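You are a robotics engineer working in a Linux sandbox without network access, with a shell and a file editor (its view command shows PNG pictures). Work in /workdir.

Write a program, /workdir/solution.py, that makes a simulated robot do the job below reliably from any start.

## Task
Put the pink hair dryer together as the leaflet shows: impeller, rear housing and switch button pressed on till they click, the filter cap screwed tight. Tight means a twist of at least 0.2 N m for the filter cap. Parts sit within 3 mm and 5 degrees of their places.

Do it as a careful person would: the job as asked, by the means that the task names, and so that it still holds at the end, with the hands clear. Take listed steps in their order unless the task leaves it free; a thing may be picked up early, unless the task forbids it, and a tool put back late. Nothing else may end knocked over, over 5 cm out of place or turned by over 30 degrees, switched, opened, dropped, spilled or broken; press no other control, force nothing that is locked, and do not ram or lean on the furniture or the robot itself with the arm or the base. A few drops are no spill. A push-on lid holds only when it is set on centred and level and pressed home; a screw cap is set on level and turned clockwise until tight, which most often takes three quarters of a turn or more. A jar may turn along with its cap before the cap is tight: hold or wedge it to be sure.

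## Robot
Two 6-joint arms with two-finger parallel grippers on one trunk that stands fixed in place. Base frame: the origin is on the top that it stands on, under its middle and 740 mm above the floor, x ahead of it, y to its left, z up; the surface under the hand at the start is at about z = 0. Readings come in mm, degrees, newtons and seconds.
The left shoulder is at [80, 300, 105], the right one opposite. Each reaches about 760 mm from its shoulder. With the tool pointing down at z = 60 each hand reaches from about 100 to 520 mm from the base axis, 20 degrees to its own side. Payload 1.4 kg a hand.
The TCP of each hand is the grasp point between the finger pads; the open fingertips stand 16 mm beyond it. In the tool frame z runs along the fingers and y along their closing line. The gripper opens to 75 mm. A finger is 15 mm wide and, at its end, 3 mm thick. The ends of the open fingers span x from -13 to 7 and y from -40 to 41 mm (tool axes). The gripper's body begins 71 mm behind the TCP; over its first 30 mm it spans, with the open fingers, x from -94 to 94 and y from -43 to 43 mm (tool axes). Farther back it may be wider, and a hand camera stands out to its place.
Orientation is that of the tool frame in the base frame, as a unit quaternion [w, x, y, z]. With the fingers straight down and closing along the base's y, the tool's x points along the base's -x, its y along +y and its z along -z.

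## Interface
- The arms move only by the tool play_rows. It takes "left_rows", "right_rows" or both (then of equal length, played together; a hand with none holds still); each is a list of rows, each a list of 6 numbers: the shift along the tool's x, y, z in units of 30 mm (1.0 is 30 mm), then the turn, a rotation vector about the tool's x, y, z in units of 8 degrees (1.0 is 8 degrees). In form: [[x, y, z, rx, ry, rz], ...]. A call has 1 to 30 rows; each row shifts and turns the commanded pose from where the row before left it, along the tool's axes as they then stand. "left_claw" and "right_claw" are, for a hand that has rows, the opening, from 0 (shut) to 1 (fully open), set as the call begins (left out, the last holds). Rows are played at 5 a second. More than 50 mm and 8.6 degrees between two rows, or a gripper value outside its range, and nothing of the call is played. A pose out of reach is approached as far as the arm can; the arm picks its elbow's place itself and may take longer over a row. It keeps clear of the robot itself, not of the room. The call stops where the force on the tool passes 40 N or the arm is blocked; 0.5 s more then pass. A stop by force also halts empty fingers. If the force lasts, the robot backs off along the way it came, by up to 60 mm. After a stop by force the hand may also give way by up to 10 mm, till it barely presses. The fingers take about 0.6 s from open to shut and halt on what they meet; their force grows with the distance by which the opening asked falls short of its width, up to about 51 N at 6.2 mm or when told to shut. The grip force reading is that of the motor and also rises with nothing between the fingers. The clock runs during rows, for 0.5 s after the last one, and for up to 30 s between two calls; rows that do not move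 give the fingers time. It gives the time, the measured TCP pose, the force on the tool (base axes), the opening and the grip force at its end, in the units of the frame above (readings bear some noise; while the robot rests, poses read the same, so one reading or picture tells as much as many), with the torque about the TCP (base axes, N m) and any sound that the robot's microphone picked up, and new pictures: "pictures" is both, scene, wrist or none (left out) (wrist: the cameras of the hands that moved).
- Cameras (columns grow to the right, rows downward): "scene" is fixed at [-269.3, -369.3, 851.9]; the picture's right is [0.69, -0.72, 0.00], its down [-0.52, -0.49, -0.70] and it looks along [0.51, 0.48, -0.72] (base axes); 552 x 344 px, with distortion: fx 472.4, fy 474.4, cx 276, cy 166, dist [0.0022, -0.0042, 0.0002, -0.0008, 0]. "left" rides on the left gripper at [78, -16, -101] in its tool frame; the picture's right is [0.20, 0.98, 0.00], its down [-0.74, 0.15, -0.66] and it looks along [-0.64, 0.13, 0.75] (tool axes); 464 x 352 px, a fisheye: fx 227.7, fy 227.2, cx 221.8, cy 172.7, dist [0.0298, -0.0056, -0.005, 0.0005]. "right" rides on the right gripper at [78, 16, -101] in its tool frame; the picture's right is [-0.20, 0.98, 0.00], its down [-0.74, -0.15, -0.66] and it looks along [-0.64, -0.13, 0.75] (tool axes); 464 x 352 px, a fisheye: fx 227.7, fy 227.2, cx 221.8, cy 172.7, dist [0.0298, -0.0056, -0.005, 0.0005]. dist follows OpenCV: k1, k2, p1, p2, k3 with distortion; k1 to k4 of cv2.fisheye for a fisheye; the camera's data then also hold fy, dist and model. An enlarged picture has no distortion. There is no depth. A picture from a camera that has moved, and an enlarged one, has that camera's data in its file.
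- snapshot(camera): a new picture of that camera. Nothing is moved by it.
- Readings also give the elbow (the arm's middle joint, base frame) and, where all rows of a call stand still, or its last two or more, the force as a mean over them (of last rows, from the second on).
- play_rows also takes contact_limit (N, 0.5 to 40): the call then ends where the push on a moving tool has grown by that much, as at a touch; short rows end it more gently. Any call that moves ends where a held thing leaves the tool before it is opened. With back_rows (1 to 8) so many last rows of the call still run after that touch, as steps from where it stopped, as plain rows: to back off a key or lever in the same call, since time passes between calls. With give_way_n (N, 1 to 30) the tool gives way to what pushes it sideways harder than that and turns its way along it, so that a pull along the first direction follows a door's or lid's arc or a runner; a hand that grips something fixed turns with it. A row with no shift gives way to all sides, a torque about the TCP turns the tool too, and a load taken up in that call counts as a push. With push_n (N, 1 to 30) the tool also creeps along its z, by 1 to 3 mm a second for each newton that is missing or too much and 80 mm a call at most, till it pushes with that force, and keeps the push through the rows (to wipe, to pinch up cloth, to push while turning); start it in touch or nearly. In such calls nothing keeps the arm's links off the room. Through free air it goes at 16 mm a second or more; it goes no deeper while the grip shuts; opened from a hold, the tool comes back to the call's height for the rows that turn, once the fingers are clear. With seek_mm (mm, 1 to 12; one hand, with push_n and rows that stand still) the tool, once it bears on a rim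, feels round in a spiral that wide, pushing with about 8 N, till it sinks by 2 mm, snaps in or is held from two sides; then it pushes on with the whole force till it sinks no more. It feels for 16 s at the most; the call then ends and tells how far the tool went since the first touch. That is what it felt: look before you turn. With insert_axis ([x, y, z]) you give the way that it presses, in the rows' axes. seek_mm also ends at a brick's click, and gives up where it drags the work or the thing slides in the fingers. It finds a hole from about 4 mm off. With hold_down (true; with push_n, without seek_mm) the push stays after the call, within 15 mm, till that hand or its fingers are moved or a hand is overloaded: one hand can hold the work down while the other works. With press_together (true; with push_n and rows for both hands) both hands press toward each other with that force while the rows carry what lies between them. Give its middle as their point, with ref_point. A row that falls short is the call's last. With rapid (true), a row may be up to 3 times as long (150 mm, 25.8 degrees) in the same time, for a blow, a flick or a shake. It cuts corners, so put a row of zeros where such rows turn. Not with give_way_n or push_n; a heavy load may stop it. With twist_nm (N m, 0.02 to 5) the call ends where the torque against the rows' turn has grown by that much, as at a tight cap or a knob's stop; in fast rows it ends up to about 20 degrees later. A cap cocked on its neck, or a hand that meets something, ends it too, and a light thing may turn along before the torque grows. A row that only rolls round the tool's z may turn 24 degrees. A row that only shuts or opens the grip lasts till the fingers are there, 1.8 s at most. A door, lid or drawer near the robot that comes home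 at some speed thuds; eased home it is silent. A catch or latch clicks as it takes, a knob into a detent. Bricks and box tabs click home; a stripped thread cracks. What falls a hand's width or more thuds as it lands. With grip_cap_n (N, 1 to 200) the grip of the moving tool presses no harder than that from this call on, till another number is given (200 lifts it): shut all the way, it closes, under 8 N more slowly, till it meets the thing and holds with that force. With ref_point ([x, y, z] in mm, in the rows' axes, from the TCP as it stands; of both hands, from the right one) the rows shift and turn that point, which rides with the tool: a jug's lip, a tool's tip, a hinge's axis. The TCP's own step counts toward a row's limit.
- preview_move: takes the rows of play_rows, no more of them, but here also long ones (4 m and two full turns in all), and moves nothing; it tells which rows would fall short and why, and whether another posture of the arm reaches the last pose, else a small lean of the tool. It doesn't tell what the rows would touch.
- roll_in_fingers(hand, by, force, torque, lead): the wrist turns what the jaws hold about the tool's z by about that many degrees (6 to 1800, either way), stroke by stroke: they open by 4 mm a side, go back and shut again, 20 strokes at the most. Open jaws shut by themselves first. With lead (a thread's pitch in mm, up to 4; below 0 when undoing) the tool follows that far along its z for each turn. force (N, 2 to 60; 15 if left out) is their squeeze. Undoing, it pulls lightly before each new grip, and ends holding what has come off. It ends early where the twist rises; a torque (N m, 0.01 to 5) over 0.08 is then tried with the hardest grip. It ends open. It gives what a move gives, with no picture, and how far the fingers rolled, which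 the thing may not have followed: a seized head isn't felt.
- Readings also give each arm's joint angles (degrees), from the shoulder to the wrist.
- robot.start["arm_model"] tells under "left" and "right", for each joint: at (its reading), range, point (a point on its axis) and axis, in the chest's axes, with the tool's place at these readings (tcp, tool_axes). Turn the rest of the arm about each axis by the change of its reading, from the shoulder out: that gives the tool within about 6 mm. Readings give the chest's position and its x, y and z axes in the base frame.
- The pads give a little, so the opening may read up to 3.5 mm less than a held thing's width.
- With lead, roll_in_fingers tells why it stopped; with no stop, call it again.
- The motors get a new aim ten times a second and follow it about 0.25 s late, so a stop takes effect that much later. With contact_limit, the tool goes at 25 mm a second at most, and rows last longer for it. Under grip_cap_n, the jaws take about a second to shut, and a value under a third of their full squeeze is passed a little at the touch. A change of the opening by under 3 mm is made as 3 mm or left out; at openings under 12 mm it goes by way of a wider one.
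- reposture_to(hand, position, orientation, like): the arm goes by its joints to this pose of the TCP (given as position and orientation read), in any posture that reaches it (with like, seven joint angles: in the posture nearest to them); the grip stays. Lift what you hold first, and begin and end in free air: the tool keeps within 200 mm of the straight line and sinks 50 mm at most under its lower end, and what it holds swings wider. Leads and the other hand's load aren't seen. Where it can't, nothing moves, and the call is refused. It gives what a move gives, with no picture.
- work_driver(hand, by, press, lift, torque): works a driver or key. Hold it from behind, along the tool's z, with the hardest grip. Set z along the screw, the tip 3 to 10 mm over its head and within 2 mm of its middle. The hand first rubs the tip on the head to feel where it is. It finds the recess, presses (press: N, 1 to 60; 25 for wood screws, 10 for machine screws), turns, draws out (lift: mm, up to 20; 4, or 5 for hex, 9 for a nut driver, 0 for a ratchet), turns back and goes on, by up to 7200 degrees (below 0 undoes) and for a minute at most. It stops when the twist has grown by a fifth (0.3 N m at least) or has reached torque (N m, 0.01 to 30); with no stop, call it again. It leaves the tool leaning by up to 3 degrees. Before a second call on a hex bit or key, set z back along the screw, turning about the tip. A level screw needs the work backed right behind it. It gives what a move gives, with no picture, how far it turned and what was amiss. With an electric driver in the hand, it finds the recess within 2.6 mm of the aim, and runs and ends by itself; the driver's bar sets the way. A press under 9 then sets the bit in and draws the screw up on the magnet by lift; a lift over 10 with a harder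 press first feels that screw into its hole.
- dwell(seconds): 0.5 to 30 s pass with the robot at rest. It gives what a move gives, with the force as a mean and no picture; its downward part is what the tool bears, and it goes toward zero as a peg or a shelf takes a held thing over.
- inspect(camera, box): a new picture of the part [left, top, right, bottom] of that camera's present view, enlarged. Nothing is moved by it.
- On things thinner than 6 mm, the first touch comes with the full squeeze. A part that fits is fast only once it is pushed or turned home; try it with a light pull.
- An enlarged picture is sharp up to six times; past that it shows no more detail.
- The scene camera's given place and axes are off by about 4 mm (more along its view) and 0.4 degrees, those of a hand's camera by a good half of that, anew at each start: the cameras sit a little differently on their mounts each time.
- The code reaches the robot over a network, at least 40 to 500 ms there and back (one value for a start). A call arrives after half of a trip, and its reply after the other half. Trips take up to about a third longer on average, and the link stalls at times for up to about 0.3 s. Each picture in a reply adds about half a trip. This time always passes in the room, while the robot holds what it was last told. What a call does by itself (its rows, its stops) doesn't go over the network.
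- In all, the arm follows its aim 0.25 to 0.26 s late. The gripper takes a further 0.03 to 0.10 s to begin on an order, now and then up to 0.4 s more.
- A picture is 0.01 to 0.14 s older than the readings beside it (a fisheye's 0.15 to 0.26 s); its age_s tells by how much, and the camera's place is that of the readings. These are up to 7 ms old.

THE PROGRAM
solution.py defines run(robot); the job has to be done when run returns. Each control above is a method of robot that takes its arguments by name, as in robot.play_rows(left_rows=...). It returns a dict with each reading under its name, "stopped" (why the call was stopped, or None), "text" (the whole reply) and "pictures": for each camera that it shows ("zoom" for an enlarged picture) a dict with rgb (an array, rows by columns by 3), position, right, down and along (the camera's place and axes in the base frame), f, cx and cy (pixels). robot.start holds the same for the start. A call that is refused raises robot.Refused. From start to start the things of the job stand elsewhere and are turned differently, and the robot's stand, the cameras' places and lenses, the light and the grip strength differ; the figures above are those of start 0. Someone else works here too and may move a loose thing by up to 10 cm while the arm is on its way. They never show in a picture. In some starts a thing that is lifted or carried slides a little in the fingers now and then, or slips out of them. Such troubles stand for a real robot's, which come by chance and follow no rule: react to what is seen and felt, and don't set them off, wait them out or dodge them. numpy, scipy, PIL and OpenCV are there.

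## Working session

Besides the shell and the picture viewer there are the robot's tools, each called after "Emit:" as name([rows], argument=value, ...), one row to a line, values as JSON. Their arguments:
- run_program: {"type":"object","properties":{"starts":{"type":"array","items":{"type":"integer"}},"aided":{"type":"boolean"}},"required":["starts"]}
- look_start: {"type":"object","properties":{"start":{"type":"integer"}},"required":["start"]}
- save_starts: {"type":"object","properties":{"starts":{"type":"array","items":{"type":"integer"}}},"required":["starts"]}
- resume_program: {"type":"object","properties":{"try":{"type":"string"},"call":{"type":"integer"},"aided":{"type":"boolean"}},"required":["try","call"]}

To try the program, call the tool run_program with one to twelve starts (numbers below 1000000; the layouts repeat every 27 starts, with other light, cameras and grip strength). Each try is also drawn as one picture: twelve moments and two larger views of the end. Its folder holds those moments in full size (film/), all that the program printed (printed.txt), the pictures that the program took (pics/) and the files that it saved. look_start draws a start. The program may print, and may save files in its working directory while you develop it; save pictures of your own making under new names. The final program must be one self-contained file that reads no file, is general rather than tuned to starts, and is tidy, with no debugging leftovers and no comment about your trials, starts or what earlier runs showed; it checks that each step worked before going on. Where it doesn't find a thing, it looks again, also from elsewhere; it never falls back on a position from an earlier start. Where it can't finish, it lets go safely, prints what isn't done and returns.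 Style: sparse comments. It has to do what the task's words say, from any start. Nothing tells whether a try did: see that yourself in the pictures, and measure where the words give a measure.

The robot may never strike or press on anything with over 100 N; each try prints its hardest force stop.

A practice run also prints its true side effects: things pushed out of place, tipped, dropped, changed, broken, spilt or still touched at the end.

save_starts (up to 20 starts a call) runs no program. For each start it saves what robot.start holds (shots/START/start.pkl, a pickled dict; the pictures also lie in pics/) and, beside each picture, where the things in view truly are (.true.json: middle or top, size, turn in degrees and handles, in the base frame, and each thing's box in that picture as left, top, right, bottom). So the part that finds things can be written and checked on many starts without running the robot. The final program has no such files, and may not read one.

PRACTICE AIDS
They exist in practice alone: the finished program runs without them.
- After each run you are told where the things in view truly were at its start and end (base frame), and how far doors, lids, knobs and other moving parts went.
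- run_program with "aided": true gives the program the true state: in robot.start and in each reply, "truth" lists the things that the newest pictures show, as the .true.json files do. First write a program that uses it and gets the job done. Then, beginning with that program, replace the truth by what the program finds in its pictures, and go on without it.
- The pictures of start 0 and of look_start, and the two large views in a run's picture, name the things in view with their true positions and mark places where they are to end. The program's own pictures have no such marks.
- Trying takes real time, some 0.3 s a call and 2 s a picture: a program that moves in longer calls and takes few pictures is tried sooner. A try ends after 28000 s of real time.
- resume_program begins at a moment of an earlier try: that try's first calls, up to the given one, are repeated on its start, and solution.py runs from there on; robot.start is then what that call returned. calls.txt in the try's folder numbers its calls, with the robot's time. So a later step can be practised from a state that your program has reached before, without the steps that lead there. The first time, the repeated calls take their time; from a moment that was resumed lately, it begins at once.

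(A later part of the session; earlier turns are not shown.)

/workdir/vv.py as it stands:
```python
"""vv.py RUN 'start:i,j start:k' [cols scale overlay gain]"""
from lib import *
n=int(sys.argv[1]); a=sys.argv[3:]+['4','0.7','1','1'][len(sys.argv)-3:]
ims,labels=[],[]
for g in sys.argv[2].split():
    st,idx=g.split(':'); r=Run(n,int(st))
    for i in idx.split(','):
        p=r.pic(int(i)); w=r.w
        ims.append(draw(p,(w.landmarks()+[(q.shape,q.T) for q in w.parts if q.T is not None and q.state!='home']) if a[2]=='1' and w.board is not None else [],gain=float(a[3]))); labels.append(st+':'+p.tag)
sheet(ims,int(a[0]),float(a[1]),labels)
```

Emit:
run_program(starts=[22,25,49,52,11,47,45,44,28,29,35,32], aided=true)

```text
start 22: the program ran to its end; ended at 880 s after 691 calls; force stops 0; side effects: none; picture: runs/024_start22/film.png
truly, at the start (base frame, mm): mica liner middle [266.0, -280.0, 44.0], turned 45.0 degrees; heater core middle [212.0, -56.0, 43.0], turned -25.0 degrees; dryer motor middle [168.0, -240.0, 31.0], turned -152.0 degrees; lint filter middle [400.0, -89.0, 22.0], turned -113.0 degrees; dryer impeller middle [85.0, -91.0, 25.0], turned -1.0 degrees; rear housing middle [547.0, -364.0, 46.0], turned 134.0 degrees; filter cap middle [524.0, -236.0, 24.0], turned 18.0 degrees; switch button middle [371.0, -318.0, 22.0], turned 126.0 degrees; dryer body middle [335.0, -175.0, 55.0], turned -47.0 degrees; dryer board middle [334.0, -152.0, 30.0], turned -47.0 degrees; dryer leaflet middle [528.0, 28.0, 133.0], turned -47.0 degrees
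truly, at the end (base frame, mm): lint filter middle [297.0, -134.0, 159.0], turned -23.0 degrees; rear housing middle [297.0, -134.0, 124.0], turned -159.0 degrees; filter cap middle [297.0, -134.0, 161.0], turned 7.0 degrees; switch button middle [355.0, -196.0, 82.0], turned 165.0 degrees; dryer body middle [336.0, -176.0, 55.0], turned -47.0 degrees; dryer board middle [334.0, -152.0, 30.0], turned -47.0 degrees
Trouble: the left arm stopped: stopped in row 6 (left hand): the held thing left the tool; the commanded pose is now the measured one.
The hair dryer is put together.

start 25: the program ran to its end; ended at 794 s after 644 calls; force stops 0; side effects: none; picture: runs/024_start25/film.png
truly, at the start (base frame, mm): mica liner middle [462.0, 220.0, 44.0], turned -8.0 degrees; heater core middle [322.0, 304.0, 43.0], turned 142.0 degrees; dryer motor middle [533.0, 291.0, 37.0], turned -141.0 degrees; lint filter middle [231.0, -21.0, 22.0], turned -97.0 degrees; dryer impeller middle [227.0, 201.0, 25.0], turned 179.0 degrees; rear housing middle [377.0, 15.0, 52.0], turned -135.0 degrees; filter cap middle [147.0, -82.0, 17.0], turned -136.0 degrees; dryer body middle [333.0, 134.0, 55.0], turned -135.0 degrees; dryer board middle [357.0, 135.0, 30.0], turned -135.0 degrees; dryer leaflet middle [543.0, -52.0, 133.0], turned -135.0 degrees
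truly, at the end (base frame, mm): mica liner middle [376.0, 174.0, 56.0], turned -17.0 degrees; heater core middle [376.0, 173.0, 55.0], turned 118.0 degrees; dryer motor middle [375.0, 175.0, 109.0], turned -166.0 degrees; lint filter middle [375.0, 175.0, 159.0], turned -62.0 degrees; dryer impeller middle [376.0, 176.0, 133.0], turned 154.0 degrees; rear housing middle [375.0, 174.0, 124.0], turned -115.0 degrees; filter cap middle [375.0, 174.0, 161.0], turned -57.0 degrees; switch button middle [314.0, 115.0, 82.0], turned 25.0 degrees; dryer body middle [334.0, 134.0, 55.0], turned -136.0 degrees; dryer board middle [357.0, 136.0, 30.0], turned -135.0 degrees
The hair dryer is put together.

start 49: the program ran to its end; ended at 972 s after 737 calls; force stops 0; side effects: none; picture: runs/024_start49/film.png
truly, at the start (base frame, mm): mica liner middle [266.0, -280.0, 44.0], turned 45.0 degrees; heater core middle [212.0, -56.0, 43.0], turned -25.0 degrees; dryer motor middle [168.0, -240.0, 31.0], turned -152.0 degrees; lint filter middle [400.0, -89.0, 22.0], turned -113.0 degrees; dryer impeller middle [85.0, -91.0, 25.0], turned -1.0 degrees; rear housing middle [547.0, -364.0, 46.0], turned 134.0 degrees; filter cap middle [524.0, -236.0, 24.0], turned 18.0 degrees; switch button middle [371.0, -318.0, 22.0], turned 126.0 degrees; dryer body middle [335.0, -175.0, 55.0], turned -47.0 degrees; dryer board middle [334.0, -152.0, 30.0], turned -47.0 degrees; dryer leaflet middle [528.0, 28.0, 133.0], turned -47.0 degrees
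truly, at the end (base frame, mm): lint filter middle [296.0, -134.0, 159.0], turned -21.0 degrees; rear housing middle [296.0, -134.0, 124.0], turned 173.0 degrees; filter cap middle [296.0, -134.0, 161.0], turned 23.0 degrees; switch button middle [354.0, -196.0, 82.0], turned 165.0 degrees; dryer body middle [335.0, -176.0, 55.0], turned -47.0 degrees; dryer board middle [334.0, -152.0, 30.0], turned -47.0 degrees
Trouble: the left arm stopped: left hand out of reach, approached as far as the arm can: row 1 (row 1: the arm would meet the other arm; short by 10.0 mm and 2.0 degrees).
Trouble: the fingers missed the rear housing.
The hair dryer is put together.

start 52: the program ran to its end; ended at 1041 s after 645 calls; force stops 0; side effects: none; picture: runs/024_start52/film.png
truly, at the start (base frame, mm): mica liner middle [462.0, 220.0, 44.0], turned -8.0 degrees; heater core middle [322.0, 304.0, 43.0], turned 142.0 degrees; dryer motor middle [533.0, 291.0, 37.0], turned -141.0 degrees; lint filter middle [231.0, -21.0, 22.0], turned -97.0 degrees; dryer impeller middle [227.0, 201.0, 25.0], turned 179.0 degrees; rear housing middle [377.0, 15.0, 52.0], turned -135.0 degrees; filter cap middle [147.0, -82.0, 17.0], turned -136.0 degrees; dryer body middle [333.0, 134.0, 55.0], turned -135.0 degrees; dryer board middle [357.0, 135.0, 30.0], turned -135.0 degrees; dryer leaflet middle [543.0, -52.0, 133.0], turned -135.0 degrees
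truly, at the end (base frame, mm): mica liner middle [374.0, 174.0, 56.0], turned -15.0 degrees; heater core middle [373.0, 174.0, 55.0], turned 120.0 degrees; dryer motor middle [374.0, 173.0, 109.0], turned -162.0 degrees; lint filter middle [375.0, 173.0, 159.0], turned -59.0 degrees; dryer impeller middle [375.0, 174.0, 133.0], turned 159.0 degrees; rear housing middle [375.0, 174.0, 124.0], turned -113.0 degrees; filter cap middle [375.0, 174.0, 161.0], turned -105.0 degrees; switch button middle [314.0, 114.0, 82.0], turned 27.0 degrees; dryer body middle [333.0, 133.0, 55.0], turned -136.0 degrees; dryer board middle [357.0, 135.0, 30.0], turned -135.0 degrees
The hair dryer is put together.

start 11: the program ran to its end; ended at 898 s after 653 calls; force stops 0; side effects: none; picture: runs/024_start11/film.png
truly, at the start (base frame, mm): mica liner middle [696.0, 226.0, 26.0], turned -99.0 degrees; heater core middle [407.0, 418.0, 43.0], turned -125.0 degrees; dryer motor middle [316.0, 258.0, 37.0], turned 21.0 degrees; lint filter middle [198.0, -100.0, 17.0], turned 101.0 degrees; dryer impeller middle [481.0, 361.0, 25.0], turned 108.0 degrees; rear housing middle [455.0, 116.0, 52.0], turned -128.0 degrees; filter cap middle [179.0, 16.0, 24.0], turned 168.0 degrees; switch button middle [433.0, 244.0, 22.0], turned 130.0 degrees; dryer body middle [329.0, 145.0, 55.0], turned -133.0 degrees; dryer board middle [352.0, 148.0, 30.0], turned -133.0 degrees; dryer leaflet middle [549.0, -35.0, 133.0], turned -132.0 degrees
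truly, at the end (base frame, mm): mica liner middle [369.0, 187.0, 56.0], turned 6.0 degrees; heater core middle [370.0, 187.0, 55.0], turned -175.0 degrees; dryer motor middle [369.0, 187.0, 109.0], turned -14.0 degrees; lint filter middle [369.0, 187.0, 159.0], turned 137.0 degrees; dryer impeller middle [370.0, 187.0, 133.0], turned 72.0 degrees; rear housing middle [368.0, 187.0, 124.0], turned -133.0 degrees; filter cap middle [368.0, 187.0, 161.0], turned -153.0 degrees; switch button middle [310.0, 125.0, 82.0], turned -156.0 degrees; dryer body middle [329.0, 145.0, 55.0], turned -133.0 degrees; dryer board middle [352.0, 148.0, 30.0], turned -133.0 degrees
Trouble: the dryer motor is no longer where it was.
The hair dryer is put together.

start 47: the program ran to its end; ended at 1150 s after 704 calls; force stops 0; side effects: none; picture: runs/024_start47/film.png
truly, at the start (base frame, mm): mica liner middle [668.0, 320.0, 25.0], turned -61.0 degrees; heater core middle [355.0, 299.0, 43.0], turned 150.0 degrees; dryer motor middle [448.0, 407.0, 37.0], turned 143.0 degrees; lint filter middle [268.0, -111.0, 22.0], turned 136.0 degrees; dryer impeller middle [286.0, 363.0, 25.0], turned 102.0 degrees; rear housing middle [82.0, -144.0, 38.0], turned 109.0 degrees; filter cap middle [243.0, 27.0, 24.0], turned 36.0 degrees; switch button middle [112.0, 137.0, 22.0], turned -69.0 degrees; dryer body middle [309.0, 167.0, 55.0], turned -128.0 degrees; dryer board middle [332.0, 171.0, 30.0], turned -128.0 degrees; dryer leaflet middle [540.0, 7.0, 133.0], turned -128.0 degrees
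truly, at the end (base frame, mm): mica liner middle [345.0, 212.0, 56.0], turned 121.0 degrees; heater core middle [344.0, 212.0, 55.0], turned 132.0 degrees; dryer motor middle [346.0, 212.0, 109.0], turned 109.0 degrees; lint filter middle [345.0, 211.0, 159.0], turned 177.0 degrees; dryer impeller middle [346.0, 211.0, 133.0], turned 37.0 degrees; rear housing middle [345.0, 212.0, 124.0], turned 102.0 degrees; filter cap middle [345.0, 212.0, 161.0], turned 93.0 degrees; switch button middle [292.0, 146.0, 82.0], turned -74.0 degrees; dryer body middle [309.0, 167.0, 55.0], turned -129.0 degrees; dryer board middle [332.0, 171.0, 30.0], turned -128.0 degrees
The hair dryer is put together.

start 45: the program ran to its end; ended at 1083 s after 837 calls; force stops 1, the hardest at 40 N; side effects: none; picture: runs/024_start45/film.png
truly, at the start (base frame, mm): mica liner middle [591.0, 152.0, 44.0], turned 121.0 degrees; heater core middle [628.0, 334.0, 22.0], turned -51.0 degrees; dryer motor middle [431.0, 264.0, 37.0], turned -176.0 degrees; lint filter middle [286.0, -68.0, 22.0], turned -107.0 degrees; dryer impeller middle [320.0, 289.0, 25.0], turned 121.0 degrees; rear housing middle [219.0, 37.0, 52.0], turned -18.0 degrees; filter cap middle [455.0, 98.0, 24.0], turned 121.0 degrees; switch button middle [113.0, 182.0, 9.0], turned 32.0 degrees; dryer body middle [355.0, 127.0, 55.0], turned -140.0 degrees; dryer board middle [378.0, 127.0, 30.0], turned -140.0 degrees; dryer leaflet middle [557.0, -72.0, 133.0], turned -139.0 degrees
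truly, at the end (base frame, mm): heater core middle [397.0, 164.0, 55.0], turned 33.0 degrees; dryer motor middle [398.0, 163.0, 109.0], turned 164.0 degrees; dryer impeller middle [399.0, 163.0, 133.0], turned 101.0 degrees; rear housing middle [398.0, 163.0, 124.0], turned 23.0 degrees; filter cap middle [398.0, 163.0, 161.0], turned 117.0 degrees; switch button middle [333.0, 108.0, 82.0], turned 107.0 degrees; dryer body middle [354.0, 125.0, 55.0], turned -139.0 degrees; dryer board middle [378.0, 126.0, 30.0], turned -140.0 degrees
Trouble: the left arm stopped: stopped in row 5 (left hand): the force on the tool passed its limit at 40 N (the readings are from after the stop); the commanded pose is now the measured one.
Trouble: the fingers missed the cap.
Trouble: the cap does not come tight on its seat.
Trouble: the fingers missed the cap.
Trouble: the left arm stopped: stopped in row 9 (left hand): the arm was blocked (hand on the other arm); the commanded pose is now the measured one.
The hair dryer is put together.

start 44: the program ran to its end; ended at 1092 s after 734 calls; force stops 0; side effects: none; picture: runs/024_start44/film.png
truly, at the start (base frame, mm): mica liner middle [211.0, 22.0, 44.0], turned 50.0 degrees; heater core middle [190.0, -201.0, 22.0], turned 130.0 degrees; dryer motor middle [317.0, -199.0, 37.0], turned -126.0 degrees; lint filter middle [485.0, -33.0, 22.0], turned -111.0 degrees; dryer impeller middle [411.0, -308.0, 25.0], turned -13.0 degrees; rear housing middle [567.0, -157.0, 52.0], turned 56.0 degrees; filter cap middle [570.0, -290.0, 24.0], turned 26.0 degrees; switch button middle [446.0, -369.0, 22.0], turned 119.0 degrees; dryer body middle [410.0, -135.0, 55.0], turned -49.0 degrees; dryer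 board middle [410.0, -112.0, 30.0], turned -49.0 degrees; dryer leaflet middle [611.0, 60.0, 133.0], turned -49.0 degrees
truly, at the end (base frame, mm): lint filter middle [371.0, -91.0, 159.0], turned -78.0 degrees; rear housing middle [371.0, -91.0, 124.0], turned 75.0 degrees; filter cap middle [371.0, -91.0, 161.0], turned 60.0 degrees; switch button middle [427.0, -155.0, 82.0], turned 175.0 degrees; dryer body middle [409.0, -135.0, 55.0], turned -49.0 degrees; dryer board middle [409.0, -112.0, 30.0], turned -49.0 degrees
The hair dryer is put together.

start 28: the program ran to its end; ended at 933 s after 667 calls; force stops 0; side effects: none; picture: runs/024_start28/film.png
truly, at the start (base frame, mm): mica liner middle [311.0, 15.0, 44.0], turned 127.0 degrees; heater core middle [205.0, -219.0, 43.0], turned 158.0 degrees; dryer motor middle [205.0, 25.0, 37.0], turned -149.0 degrees; lint filter middle [578.0, -235.0, 22.0], turned 27.0 degrees; dryer impeller middle [110.0, -127.0, 25.0], turned 19.0 degrees; rear housing middle [498.0, -172.0, 52.0], turned 154.0 degrees; filter cap middle [597.0, -342.0, 17.0], turned 52.0 degrees; switch button middle [302.0, -63.0, 22.0], turned 172.0 degrees; dryer body middle [357.0, -186.0, 55.0], turned -40.0 degrees; dryer board middle [353.0, -163.0, 30.0], turned -40.0 degrees; dryer leaflet middle [521.0, 41.0, 133.0], turned -40.0 degrees
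truly, at the end (base frame, mm): lint filter middle [311.0, -149.0, 159.0], turned 74.0 degrees; rear housing middle [311.0, -149.0, 124.0], turned 170.0 degrees; filter cap middle [311.0, -149.0, 161.0], turned 95.0 degrees; switch button middle [377.0, -203.0, 82.0], turned 173.0 degrees; dryer body middle [356.0, -186.0, 55.0], turned -39.0 degrees; dryer board middle [353.0, -163.0, 30.0], turned -40.0 degrees
Trouble: the dryer motor is no longer where it was.
The hair dryer is put together.

start 29: the program ran to its end; ended at 861 s after 695 calls; force stops 0; side effects: none; picture: runs/024_start29/film.png
truly, at the start (base frame, mm): mica liner middle [479.0, 403.0, 44.0], turned 140.0 degrees; heater core middle [322.0, 203.0, 43.0], turned -126.0 degrees; dryer motor middle [506.0, 277.0, 37.0], turned 149.0 degrees; lint filter middle [516.0, 152.0, 22.0], turned 81.0 degrees; dryer impeller middle [262.0, 127.0, 25.0], turned 47.0 degrees; rear housing middle [337.0, -103.0, 52.0], turned -131.0 degrees; filter cap middle [203.0, -36.0, 24.0], turned 1.0 degrees; switch button middle [375.0, 285.0, 22.0], turned -117.0 degrees; dryer body middle [382.0, 127.0, 55.0], turned -132.0 degrees; dryer board middle [405.0, 130.0, 30.0], turned -132.0 degrees; dryer leaflet middle [603.0, -45.0, 133.0], turned -132.0 degrees
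truly, at the end (base frame, mm): mica liner middle [420.0, 169.0, 56.0], turned 104.0 degrees; heater core middle [419.0, 170.0, 55.0], turned -128.0 degrees; dryer motor middle [420.0, 170.0, 109.0], turned 129.0 degrees; lint filter middle [419.0, 169.0, 159.0], turned 61.0 degrees; dryer impeller middle [421.0, 169.0, 133.0], turned 72.0 degrees; rear housing middle [420.0, 169.0, 124.0], turned -90.0 degrees; filter cap middle [420.0, 169.0, 161.0], turned 42.0 degrees; switch button middle [363.0, 106.0, 82.0], turned -158.0 degrees; dryer body middle [381.0, 126.0, 55.0], turned -132.0 degrees; dryer board middle [405.0, 130.0, 30.0], turned -132.0 degrees
The hair dryer is put together.

start 35: the program ran to its end; ended at 907 s after 747 calls; force stops 0; side effects: none; picture: runs/024_start35/film.png
truly, at the start (base frame, mm): mica liner middle [295.0, 87.0, 44.0], turned -156.0 degrees; heater core middle [324.0, -220.0, 43.0], turned -142.0 degrees; dryer motor middle [317.0, -335.0, 31.0], turned 116.0 degrees; lint filter middle [360.0, -27.0, 22.0], turned -145.0 degrees; dryer impeller middle [163.0, -175.0, 25.0], turned 177.0 degrees; rear housing middle [452.0, -89.0, 52.0], turned -15.0 degrees; filter cap middle [595.0, -244.0, 24.0], turned 77.0 degrees; switch button middle [247.0, -108.0, 22.0], turned 52.0 degrees; dryer body middle [375.0, -164.0, 55.0], turned -41.0 degrees; dryer board middle [372.0, -141.0, 30.0], turned -41.0 degrees; dryer leaflet middle [546.0, 58.0, 133.0], turned -41.0 degrees
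truly, at the end (base frame, mm): mica liner middle [330.0, -126.0, 56.0], turned 176.0 degrees; heater core middle [330.0, -126.0, 55.0], turned -123.0 degrees; lint filter middle [331.0, -126.0, 159.0], turned -101.0 degrees; rear housing middle [331.0, -126.0, 124.0], turned -44.0 degrees; filter cap middle [331.0, -126.0, 161.0], turned 93.0 degrees; switch button middle [395.0, -181.0, 82.0], turned 95.0 degrees; dryer body middle [374.0, -163.0, 55.0], turned -41.0 degrees; dryer board middle [372.0, -141.0, 30.0], turned -41.0 degrees
The hair dryer is put together.

start 32: the program ran to its end; ended at 1130 s after 753 calls; force stops 1, the hardest at 40 N; side effects: none; picture: runs/024_start32/film.png
truly, at the start (base frame, mm): mica liner middle [633.0, 270.0, 44.0], turned 36.0 degrees; heater core middle [424.0, 268.0, 43.0], turned -65.0 degrees; dryer motor middle [518.0, 266.0, 37.0], turned -31.0 degrees; lint filter middle [414.0, 134.0, 22.0], turned 64.0 degrees; dryer impeller middle [539.0, 376.0, 20.0], turned 131.0 degrees; rear housing middle [131.0, -37.0, 47.0], turned 45.0 degrees; filter cap middle [204.0, -75.0, 24.0], turned 53.0 degrees; switch button middle [142.0, 92.0, 22.0], turned 128.0 degrees; dryer body middle [326.0, 161.0, 55.0], turned -133.0 degrees; dryer board middle [349.0, 164.0, 30.0], turned -133.0 degrees; dryer leaflet middle [549.0, -15.0, 133.0], turned -132.0 degrees
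truly, at the end (base frame, mm): mica liner middle [365.0, 202.0, 56.0], turned 20.0 degrees; heater core middle [365.0, 203.0, 55.0], turned -67.0 degrees; dryer motor middle [366.0, 202.0, 109.0], turned -32.0 degrees; lint filter middle [365.0, 202.0, 159.0], turned 63.0 degrees; dryer impeller middle [367.0, 202.0, 133.0], turned 83.0 degrees; rear housing middle [366.0, 202.0, 124.0], turned 38.0 degrees; filter cap middle [366.0, 202.0, 161.0], turned 110.0 degrees; switch button middle [307.0, 140.0, 82.0], turned 131.0 degrees; dryer body middle [326.0, 160.0, 55.0], turned -133.0 degrees; dryer board middle [349.0, 164.0, 30.0], turned -133.0 degrees
Trouble: the left arm stopped: stopped in row 6 (left hand): the held thing left the tool; the commanded pose is now the measured one.
The hair dryer is put together.
```

```bash
cd /workdir; awk '/PUT IN filter cap/,/FETCH switch/' runs/024_start45/log.txt | grep -v ' miss ' | cut -c1-210 | head -130
```

```text
c418 p205 PUT IN filter cap left h14 lean25 world25 az0 open75 cost0.1
c420 p206    sight left 0.67 218.71 0.45 [-0.49 -0.11 0.82 -0.10 -0.04 -0.02]
c420 p206   witness 0.88 right [57.8 -41.0 88.8 83.3 91.7 0.81]
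c421 p207    focus left 0.58 244.07 [-0.18 0.78 -0.38 -0.02 -0.10 -0.00]
c422 p208    focus right 0.52 230.27 [-0.13 -0.08 0.03 0.17 -0.19 -0.00]
c422 p208   gauge 0.67 334.15 [-0.14 0.12 0.06 -0.04 0.10 0.01] [3.30 -2.40 2.40] AT [0.44 0.66 172.2] [0.64 0.15] TRUE [-0 2 171.0] t0 body t0
c425 p209    focus left 0.63 128.39 [0.32 0.04 -0.27 0.06 0.15 -0.00]
c426 p210    focus right 0.60 145.56 [0.38 0.31 -0.14 -0.00 0.18 0.00]
c426 p210   gauge 0.65 327.65 [0.02 -0.03 -0.02 0.01 -0.10 0.00] [1.50 -0.80 2.30] AT [-0.95 0.06 150.1] [-0.66 0.32] TRUE [-2 1 149.0] t1 body t0
c427 p210   peck [0.60 0.18 1.41] AT [-0.21 -0.93 144.3] [0.14 -0.04] TRUE [-2 1 149.0] t1 body t0
c428 p211    focus left 0.64 125.37 [-0.30 -0.88 0.05 0.04 0.14 -0.00]
c429 p212    focus right 0.59 127.10 [0.18 0.29 -0.15 -0.10 0.04 -0.00]
c429 p212   gauge 0.69 326.22 [0.13 -0.05 -0.08 0.02 -0.05 0.00] [0.60 0.18 1.41] AT [-0.17 -0.26 144.3] [-0.04 -0.00] TRUE [-1 1 143.0] t0 body t0
c430 p212   deep [3.46 -0.59 3.47] AT [0.20 0.34 141.7] [-0.19 0.03] TRUE [-1 1 143.0] t0 body t0
c435 p212   turned 30.00 [0.09 0.08 0.11 0.12 0.13] [-3.34 -0.25 1.78] 58.20  (0.00 -0.01 0.00)
c438 p212 -- checkpoint t=531 cpu=98 real=856
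c439 p213    focus left 0.56 118.51 [0.73 0.63 0.62 0.12 0.30 -0.00]
c440 p214    focus right 0.60 130.08 [-0.13 -0.14 -0.15 -0.09 0.04 -0.00]
c440 p214   on dryer 0.85 AT [0.13 -0.06 141.8] [-0.23 0.20] TRUE [-1 1 141.0] t0 body t0
c440 p214 TIGHTEN right h100 lean80 world80 az41 open75 cost2.6 left h14 lean35 world35 az-20 open75 cost1.8
c442 p215    sight left 0.69 197.90 0.24 [-0.02 -0.13 0.44 -0.12 -0.01 0.10]
c443 p215     short [-0.81 -1.42 1.44 -0.91 -0.77 0.07] [0.36 0.75 1.00 1.07 0.59 0.63]
c444 p216    sight right 0.65 190.16 6.07 [0.02 -2.47 -1.26 -0.70 0.63 -0.10]
c445 p217    focus right 0.53 291.18 [-0.32 -0.40 -0.55 -0.02 0.14 -0.02]
c447 p218    focus right 0.54 287.81 [0.44 0.11 1.72 0.01 -0.04 -0.01]
c449 p219    focus right 0.52 298.09 [0.18 -0.08 -0.27 -0.25 0.21 0.15]
c454 p219   holding 66.20 [-2.99 -1.60 0.00] AT [0.00 0.00 141.8] [0.00 0.00]
c456 p220    focus left 0.68 381.47 [0.50 0.03 -0.21 0.20 0.34 -0.08]
c458 p220   grip 58.70 [2.08 -0.22 0.76] AT [0.00 0.00 141.8] [0.00 0.00] cap yaw 84.0 housing 20.0
c463 p220   turned 30.00 [0.10 0.10 0.10 0.15 0.11] [-4.41 -0.60 -0.23] 58.70  (-0.04 -0.01 -0.06)
c467 p221    focus left 0.68 363.16 [1.00 -0.17 -0.09 0.03 0.08 -0.04]
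c469 p221   grip 58.40 [-3.63 0.93 -0.42] AT [0.00 0.00 141.4] [0.00 0.00] cap yaw 54.0 housing 20.0
c474 p221   turned 60.00 [0.15 0.11 0.11 0.14 0.12 0.09 0.11] [-3.74 -0.35 -0.18] 58.40  (-0.03 -0.08 -0.10)
c478 p222    focus left 0.69 362.41 [0.25 -0.39 0.13 -0.02 0.11 -0.01]
c487 p222   grip 58.40 [1.21 -0.80 0.80] AT [0.00 0.00 141.1] [0.00 0.00] cap yaw 24.0 housing 20.0
c492 p222   turned 90.00 [0.09 0.11 0.12 0.13 0.10 0.08 0.13] [-4.74 -0.64 -0.34] 58.40  (-0.05 0.03 -0.09)
c495 p222     short [0.03 0.32 -0.14 -1.01 0.07 0.11] [0.46 1.11 1.02 0.88 0.84 0.79]
c496 p223    focus left 0.69 364.92 [-0.23 -0.75 -0.37 0.04 0.17 -0.02]
c505 p223   grip 58.70 [2.00 -0.40 1.10] AT [0.00 0.00 140.8] [0.00 0.00] cap yaw -6.0 housing 20.0
c510 p223   turned 120.00 [0.08 0.13 0.10 0.09 0.12 0.13 0.09] [-4.37 0.18 -0.53] 58.70  (-0.02 -0.04 -0.14)
c513 p223     short [0.11 0.28 0.07 -1.54 -0.04 0.20] [0.44 1.10 1.03 0.90 0.83 0.81]
c514 p224    focus left 0.69 365.58 [-0.01 -0.47 0.08 0.08 0.06 -0.12]
c515 p224     short [-0.10 -0.01 0.22 -1.27 -0.08 0.06] [0.45 1.07 1.04 0.92 0.83 0.82]
c516 p224     short [-0.11 0.10 0.13 -1.09 -0.07 -0.14] [0.46 1.07 1.06 0.95 0.84 0.82]
c517 p224     short [0.00 0.08 0.10 -1.00 0.22 0.00] [0.47 1.08 1.07 0.97 0.84 0.80]
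c519 p224     short [-0.24 -0.23 0.00 4.74 0.07 0.00] [0.47 1.09 1.08 0.98 0.82 0.80]
c523 p224   grip 58.40 [0.32 0.85 -0.34] AT [0.00 0.00 140.4] [0.00 0.00] cap yaw -36.0 housing 20.0
c528 p224   turned 150.00 [0.13 0.09 0.12 0.13 0.13 0.11 0.08] [-4.36 -0.06 0.11] 58.40  (0.02 -0.02 -0.15)
c531 p224     short [0.25 0.45 -0.11 -1.35 0.08 0.45] [0.44 1.10 1.04 1.08 0.81 0.83]
c532 p225    focus left 0.68 369.53 [2.34 -1.58 0.85 0.08 -0.41 -0.07]
c533 p225     short [0.11 0.00 0.28 -1.99 0.00 0.07] [0.46 1.06 1.03 1.11 0.82 0.87]
c534 p225     short [0.07 0.16 0.03 -1.65 0.09 0.22] [0.47 1.06 1.05 1.14 0.82 0.86]
c535 p225     short [0.03 0.14 0.00 -1.53 -0.10 0.11] [0.47 1.05 1.06 1.17 0.81 0.84]
c536 p225     short [0.00 0.17 0.00 -1.47 -0.10 0.27] [0.48 1.06 1.06 1.20 0.82 0.86]
c537 p225     short [0.00 0.20 0.00 -1.16 -0.10 -0.03] [0.48 1.08 1.06 1.22 0.83 0.88]
c538 p225     short [0.00 0.16 0.00 -1.07 -0.00 0.00] [0.48 1.10 1.06 1.28 0.84 0.88]
c539 p225     short [-0.02 0.18 0.00 -1.06 0.00 0.00] [0.48 1.11 1.06 1.34 0.84 0.88]
c540 p225     short [0.00 0.17 0.04 -0.96 0.01 0.00] [0.48 1.13 1.06 1.40 0.84 0.88]
c541 p225   grip 0.00 [-0.88 0.61 1.01] AT [0.00 0.00 140.1] [0.00 0.00] cap yaw -65.0 housing 20.0
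c541 p225 TROUBLE the fingers missed the cap
c546 p225 -- checkpoint t=680 cpu=101 real=1262
c547 p226    focus left 0.65 87.27 [-2.80 1.73 -1.62 -0.19 -0.18 0.00]
c548 p227    focus right 0.76 102.21 [-0.10 -0.84 0.10 0.11 -0.29 0.00]
c548 p227   on dryer 0.76 AT [0.23 0.03 140.8] [0.07 -0.27] TRUE [0 -1 140.0] t0 body t0
c548 p227 TIGHTEN right h108 lean80 world80 az51 open75 cost4.6 left h14 lean35 world35 az-10 open75 cost1.8
c549 p227     short [-0.25 0.95 -2.42 8.95 -0.26 -0.38] [0.48 1.15 1.06 1.46 0.84 0.88]
c550 p228    sight left 0.66 196.37 0.74 [-0.30 0.75 0.58 -0.11 -0.09 0.05]
c552 p229    sight right 0.59 192.64 1.00 [0.50 0.14 1.58 0.12 -0.49 -0.03]
c553 p230    focus right 0.48 306.93 [1.25 0.04 1.20 -0.17 -0.40 0.01]
c555 p231    focus right 0.53 303.05 [-0.13 -0.31 1.07 0.00 0.11 -0.02]
c557 p232    focus right 0.57 300.89 [0.28 -0.22 0.94 -0.40 0.07 0.01]
c565 p232   holding 64.90 [-1.36 -1.89 -0.03] AT [0.00 0.00 140.8] [0.00 0.00]
c567 p233    focus left 0.68 339.42 [1.45 -0.23 -0.65 -0.09 0.13 -0.00]
c568 p233     short [-0.38 0.50 0.08 2.01 -0.14 -0.18] [0.45 1.09 1.01 1.52 0.82 0.84]
c573 p233   grip 58.20 [0.65 -0.62 0.90] AT [0.00 0.00 140.8] [0.00 0.00] cap yaw -39.0 housing 20.0
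c578 p233   turned 30.00 [0.14 0.11 0.10 0.10 0.10] [-3.18 -0.40 -2.78] 58.20  (0.00 -0.15 -0.04)
c581 p233     short [0.15 1.43 -0.31 -2.55 0.04 0.52] [0.48 1.08 1.02 1.44 0.83 0.89]
c582 p234    focus left 0.63 356.43 [1.26 -1.65 -0.22 0.24 0.29 -0.00]
c583 p234     short [0.15 0.72 0.32 -1.64 -0.56 -0.39] [0.49 1.05 1.00 1.49 0.83 0.93]
c584 p234     short [0.12 0.64 0.41 -1.53 -0.37 0.37] [0.51 1.10 0.97 1.52 0.78 0.90]
c585 p234     short [0.10 0.53 0.47 -1.26 -0.16 0.63] [0.52 1.15 1.00 1.55 0.82 0.86]
c586 p234     short [0.08 0.51 0.48 -1.13 -0.05 0.53] [0.53 1.20 1.05 1.61 0.83 0.92]
c587 p234     short [0.09 0.44 0.53 -0.91 0.15 0.43] [0.53 1.25 1.10 1.67 0.84 0.97]
c591 p234   grip 57.70 [-2.19 1.91 4.90] AT [0.00 0.00 140.5] [0.00 0.00] cap yaw -69.0 housing 20.0
c596 p234   turned 60.00 [0.10 0.10 0.08 0.08 0.06 0.05 0.64] [-9.23 1.67 2.88] 57.70  (0.58 0.43 -0.47)
c599 p234     short [0.10 0.75 -0.36 -0.89 2.82 1.07] [0.57 1.42 1.30 1.91 0.84 1.09]
c602 p234 TROUBLE the cap does not come tight on its seat
c605 p234 -- checkpoint t=759 cpu=102 real=1455
c606 p235    focus left 0.61 116.37 [-2.05 0.72 -0.48 0.10 -0.24 0.00]
c607 p236    focus right 0.74 107.45 [-0.72 1.33 -1.66 0.24 0.07 -0.00]
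c607 p236   on dryer 0.82 AT [0.04 0.01 140.2] [0.05 -0.16] TRUE [0 -1 139.0] t0 body t0
c607 p236 TIGHTEN right h100 lean80 world80 az20 open75 cost2.2 left h14 lean35 world35 az-31 open75 cost3.0
c608 p236     short [-0.70 -1.18 -1.45 5.87 -2.12 -1.84] [0.58 1.36 1.27 1.97 0.89 1.15]
c609 p237    sight left 0.69 213.14 0.69 [0.29 0.69 0.07 -0.11 -0.13 0.09]
c610 p237     short [0.05 -1.52 0.20 -0.17 0.23 0.34] [0.37 0.73 1.03 1.04 0.74 0.62]
c611 p238    sight right 0.62 163.68 4.15 [-1.83 -0.54 -3.29 -0.45 0.16 0.44]
c612 p239    focus right 0.50 326.51 [-1.88 -1.68 -1.40 -0.22 -0.07 -0.61]
c613 p239     short [-0.07 1.13 0.10 -0.33 -0.31 0.12] [0.38 0.76 1.05 1.05 0.76 0.64]
c614 p240    focus right 0.47 320.20 [1.21 -0.17 0.02 -0.01 -0.01 -0.14]
c615 p240     short [-0.14 0.07 -0.75 1.11 -0.46 -0.07] [0.37 0.78 1.04 1.08 0.73 0.65]
c616 p241    focus right 0.49 282.14 [1.03 -0.50 2.50 -0.18 -0.05 0.21]
c624 p241   holding 66.50 [0.79 1.24 -0.10] AT [0.00 0.00 140.2] [0.00 0.00]
c626 p242    focus left 0.71 343.05 [0.96 -0.53 -0.84 0.18 0.01 -0.00]
c627 p242     short [0.19 1.07 0.03 5.47 0.36 -0.50] [0.59 1.30 1.29 2.00 0.93 1.19]
c628 p242     short [0.05 1.01 0.19 4.60 0.17 -0.30] [0.58 1.24 1.30 1.94 0.91 1.22]
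c629 p242     short [0.09 0.98 0.58 2.99 0.19 -0.01] [0.58 1.30 1.31 2.00 0.92 1.24]
c630 p242     short [-0.07 -0.14 -0.14 -2.43 0.06 0.00] [0.59 1.36 1.36 2.00 0.94 1.24]
c631 p242     short [0.00 -0.03 0.33 -2.45 -0.35 -0.20] [0.58 1.35 1.35 1.96 0.94 1.24]
c632 p242     short [-0.25 -0.10 0.16 -2.36 -0.24 -0.01] [0.58 1.35 1.32 2.00 0.91 1.26]
c633 p242     short [-0.19 -0.02 -0.57 -1.19 -0.17 0.00] [0.61 1.36 1.34 2.00 0.93 1.26]
c634 p242     short [-0.13 -0.10 -0.28 -1.21 -0.16 0.09] [0.62 1.36 1.28 2.00 0.95 1.26]
c635 p242   grip 58.20 [-1.70 -0.48 -0.49] AT [0.00 0.00 140.2] [0.00 0.00] cap yaw -83.0 housing 21.0
c640 p242   turned 30.00 [0.14 0.16 0.10 0.09 0.11] [-2.59 -1.11 2.94] 58.20  (-0.02 -0.27 -0.06)
c643 p242     short [0.96 0.30 0.05 -4.52 -2.38 0.72] [0.64 1.37 1.31 2.00 0.97 1.25]
c644 p243    focus left 0.65 355.24 [0.29 -3.02 0.21 -0.12 0.22 -0.08]
c645 p243     short [0.65 0.20 -0.21 -2.26 -1.68 -0.08] [0.66 1.34 1.31 2.00 0.92 1.31]
c646 p243     short [0.28 -0.24 0.50 -2.35 -1.60 1.32] [0.70 1.33 1.29 2.00 0.95 1.30]
c647 p243     short [0.30 0.35 -0.20 -1.46 -1.50 0.62] [0.72 1.30 1.25 2.00 0.98 1.28]
c648 p243     short [0.27 -0.05 0.33 -1.63 -1.39 0.12] [0.75 1.27 1.23 2.00 1.01 1.32]
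c649 p243     short [0.25 0.00 0.18 -1.63 -1.38 0.22] [0.77 1.27 1.19 2.00 1.03 1.33]
c650 p243     short [0.25 0.00 0.22 -1.56 -1.28 0.12] [0.80 1.27 1.21 2.00 1.05 1.35]
c651 p243     short [0.27 0.00 0.22 -1.57 -1.19 0.12] [0.82 1.27 1.23 2.00 1.08 1.36]
c652 p243     short [0.23 0.00 0.22 -1.56 -1.12 0.13] [0.85 1.27 1.26 2.00 1.10 1.37]
c653 p243   grip 0.00 [-0.04 5.53 2.96] AT [0.00 0.00 139.9] [0.00 0.00] cap yaw -126.0 housing 21.0
c653 p243 TROUBLE the fingers missed the cap
c658 p243 -- checkpoint t=833 cpu=104 real=1660
c659 p244    focus left 0.64 97.98 [-1.26 2.02 -0.39 -0.12 -0.34 0.00]
c660 p245    focus right 0.72 111.03 [-0.85 0.46 0.31 0.31 -0.04 -0.00]
c660 p245   on dryer 0.79 AT [0.13 -0.05 139.3] [0.22 -0.35] TRUE [-1 -1 138.0] t0 body t0
c660 p245 TIGHTEN right h100 lean80 world80 az31 open75 cost6.3 left h14 lean35 world35 az-31 open75 cost3.3
```

```bash
cd /workdir && python vv.py 24 '45:221,222,223,224,225,234,242,243' 4 0.75 0; sed -n '/^c474/,/^c541/p' runs/024_start45/log.txt | grep -E 'miss|grip' | cut -c1-90 | awk '{printf "%s ; ", $0} /grip/{print ""}' | sed 's/ \+/ /g; s/p2[0-9][0-9] miss//g'
```

```text
c479  [-1.15 -0.46 -0.24] 0.59 [0.00 0.00] ; c480  [-0.78 -0.55 -0.10] 0.58 [0.09 0.18] ; c481  [0.03 1.55 -0.05] 0.25 [0.00 0.00] ; c482  [-0.16 1.17 -0.09] 0.42 [0.00 0.18] ; c483  [-0.17 1.12 -0.09] 0.42 [0.09 0.18] ; c484  [-0.18 1.10 -0.09] 0.43 [0.18 0.18] ; c485  [-0.87 -0.10 -0.03] 0.53 [0.00 0.18] ; c487 p222 grip 58.40 [1.21 -0.80 0.80] AT [0.00 0.00 141.1] [0.00 0.00] cap yaw 24.0 hou ; 
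c497  [-3.47 1.60 -2.32] 0.87 [0.00 0.00] ; c498  [-2.46 0.51 -0.46] 0.57 [0.00 0.00] ; c499  [-2.04 0.27 -0.15] 0.41 [0.09 0.18] ; c500  [-1.65 0.63 -0.02] 0.34 [0.09 0.36] ; c501  [-1.61 0.70 0.01] 0.36 [0.09 0.54] ; c502  [-0.52 0.49 0.40] 0.24 [0.09 0.00] ; c503  [-0.67 0.02 0.37] 0.17 [0.09 0.18] ; c505 p223 grip 58.70 [2.00 -0.40 1.10] AT [0.00 0.00 140.8] [0.00 0.00] cap yaw -6.0 hou ; 
c515  [4.38 -0.91 0.42] 0.98 [0.00 0.00] ; c516  [4.06 -0.69 0.42] 0.85 [0.00 0.00] ; c517  [3.86 -0.47 0.49] 0.84 [0.00 0.00] ; c518  [-15.6 5.04 -8.81] 4.32 [0.00 0.00] ; c519  [-18.6 5.04 -7.61] 4.54 [0.00 0.00] ; c520  [-2.39 0.78 1.75] 0.37 [0.00 0.00] ; c521  [0.02 0.26 2.81] 0.47 [0.09 0.00] ; c523 p224 grip 58.40 [0.32 0.85 -0.34] AT [0.00 0.00 140.4] [0.00 0.00] cap yaw -36.0 ho ; 
c533  [6.46 -2.89 1.96] 1.80 [0.00 0.00] ; c534  [6.10 -2.78 1.58] 1.41 [0.00 0.00] ; c535  [5.72 -2.42 0.98] 1.23 [0.00 0.00] ; c536  [5.45 -2.39 1.22] 1.22 [0.00 0.00] ; c537  [4.57 -1.89 0.79] 0.98 [0.00 0.00] ; c538  [4.13 -1.57 0.61] 0.89 [0.00 0.00] ; c539  [4.05 -1.44 0.40] 0.84 [0.00 0.00] ; c541 p225 grip 0.00 [-0.88 0.61 1.01] AT [0.00 0.00 140.1] [0.00 0.00] cap yaw -65.0 hou ; 
```

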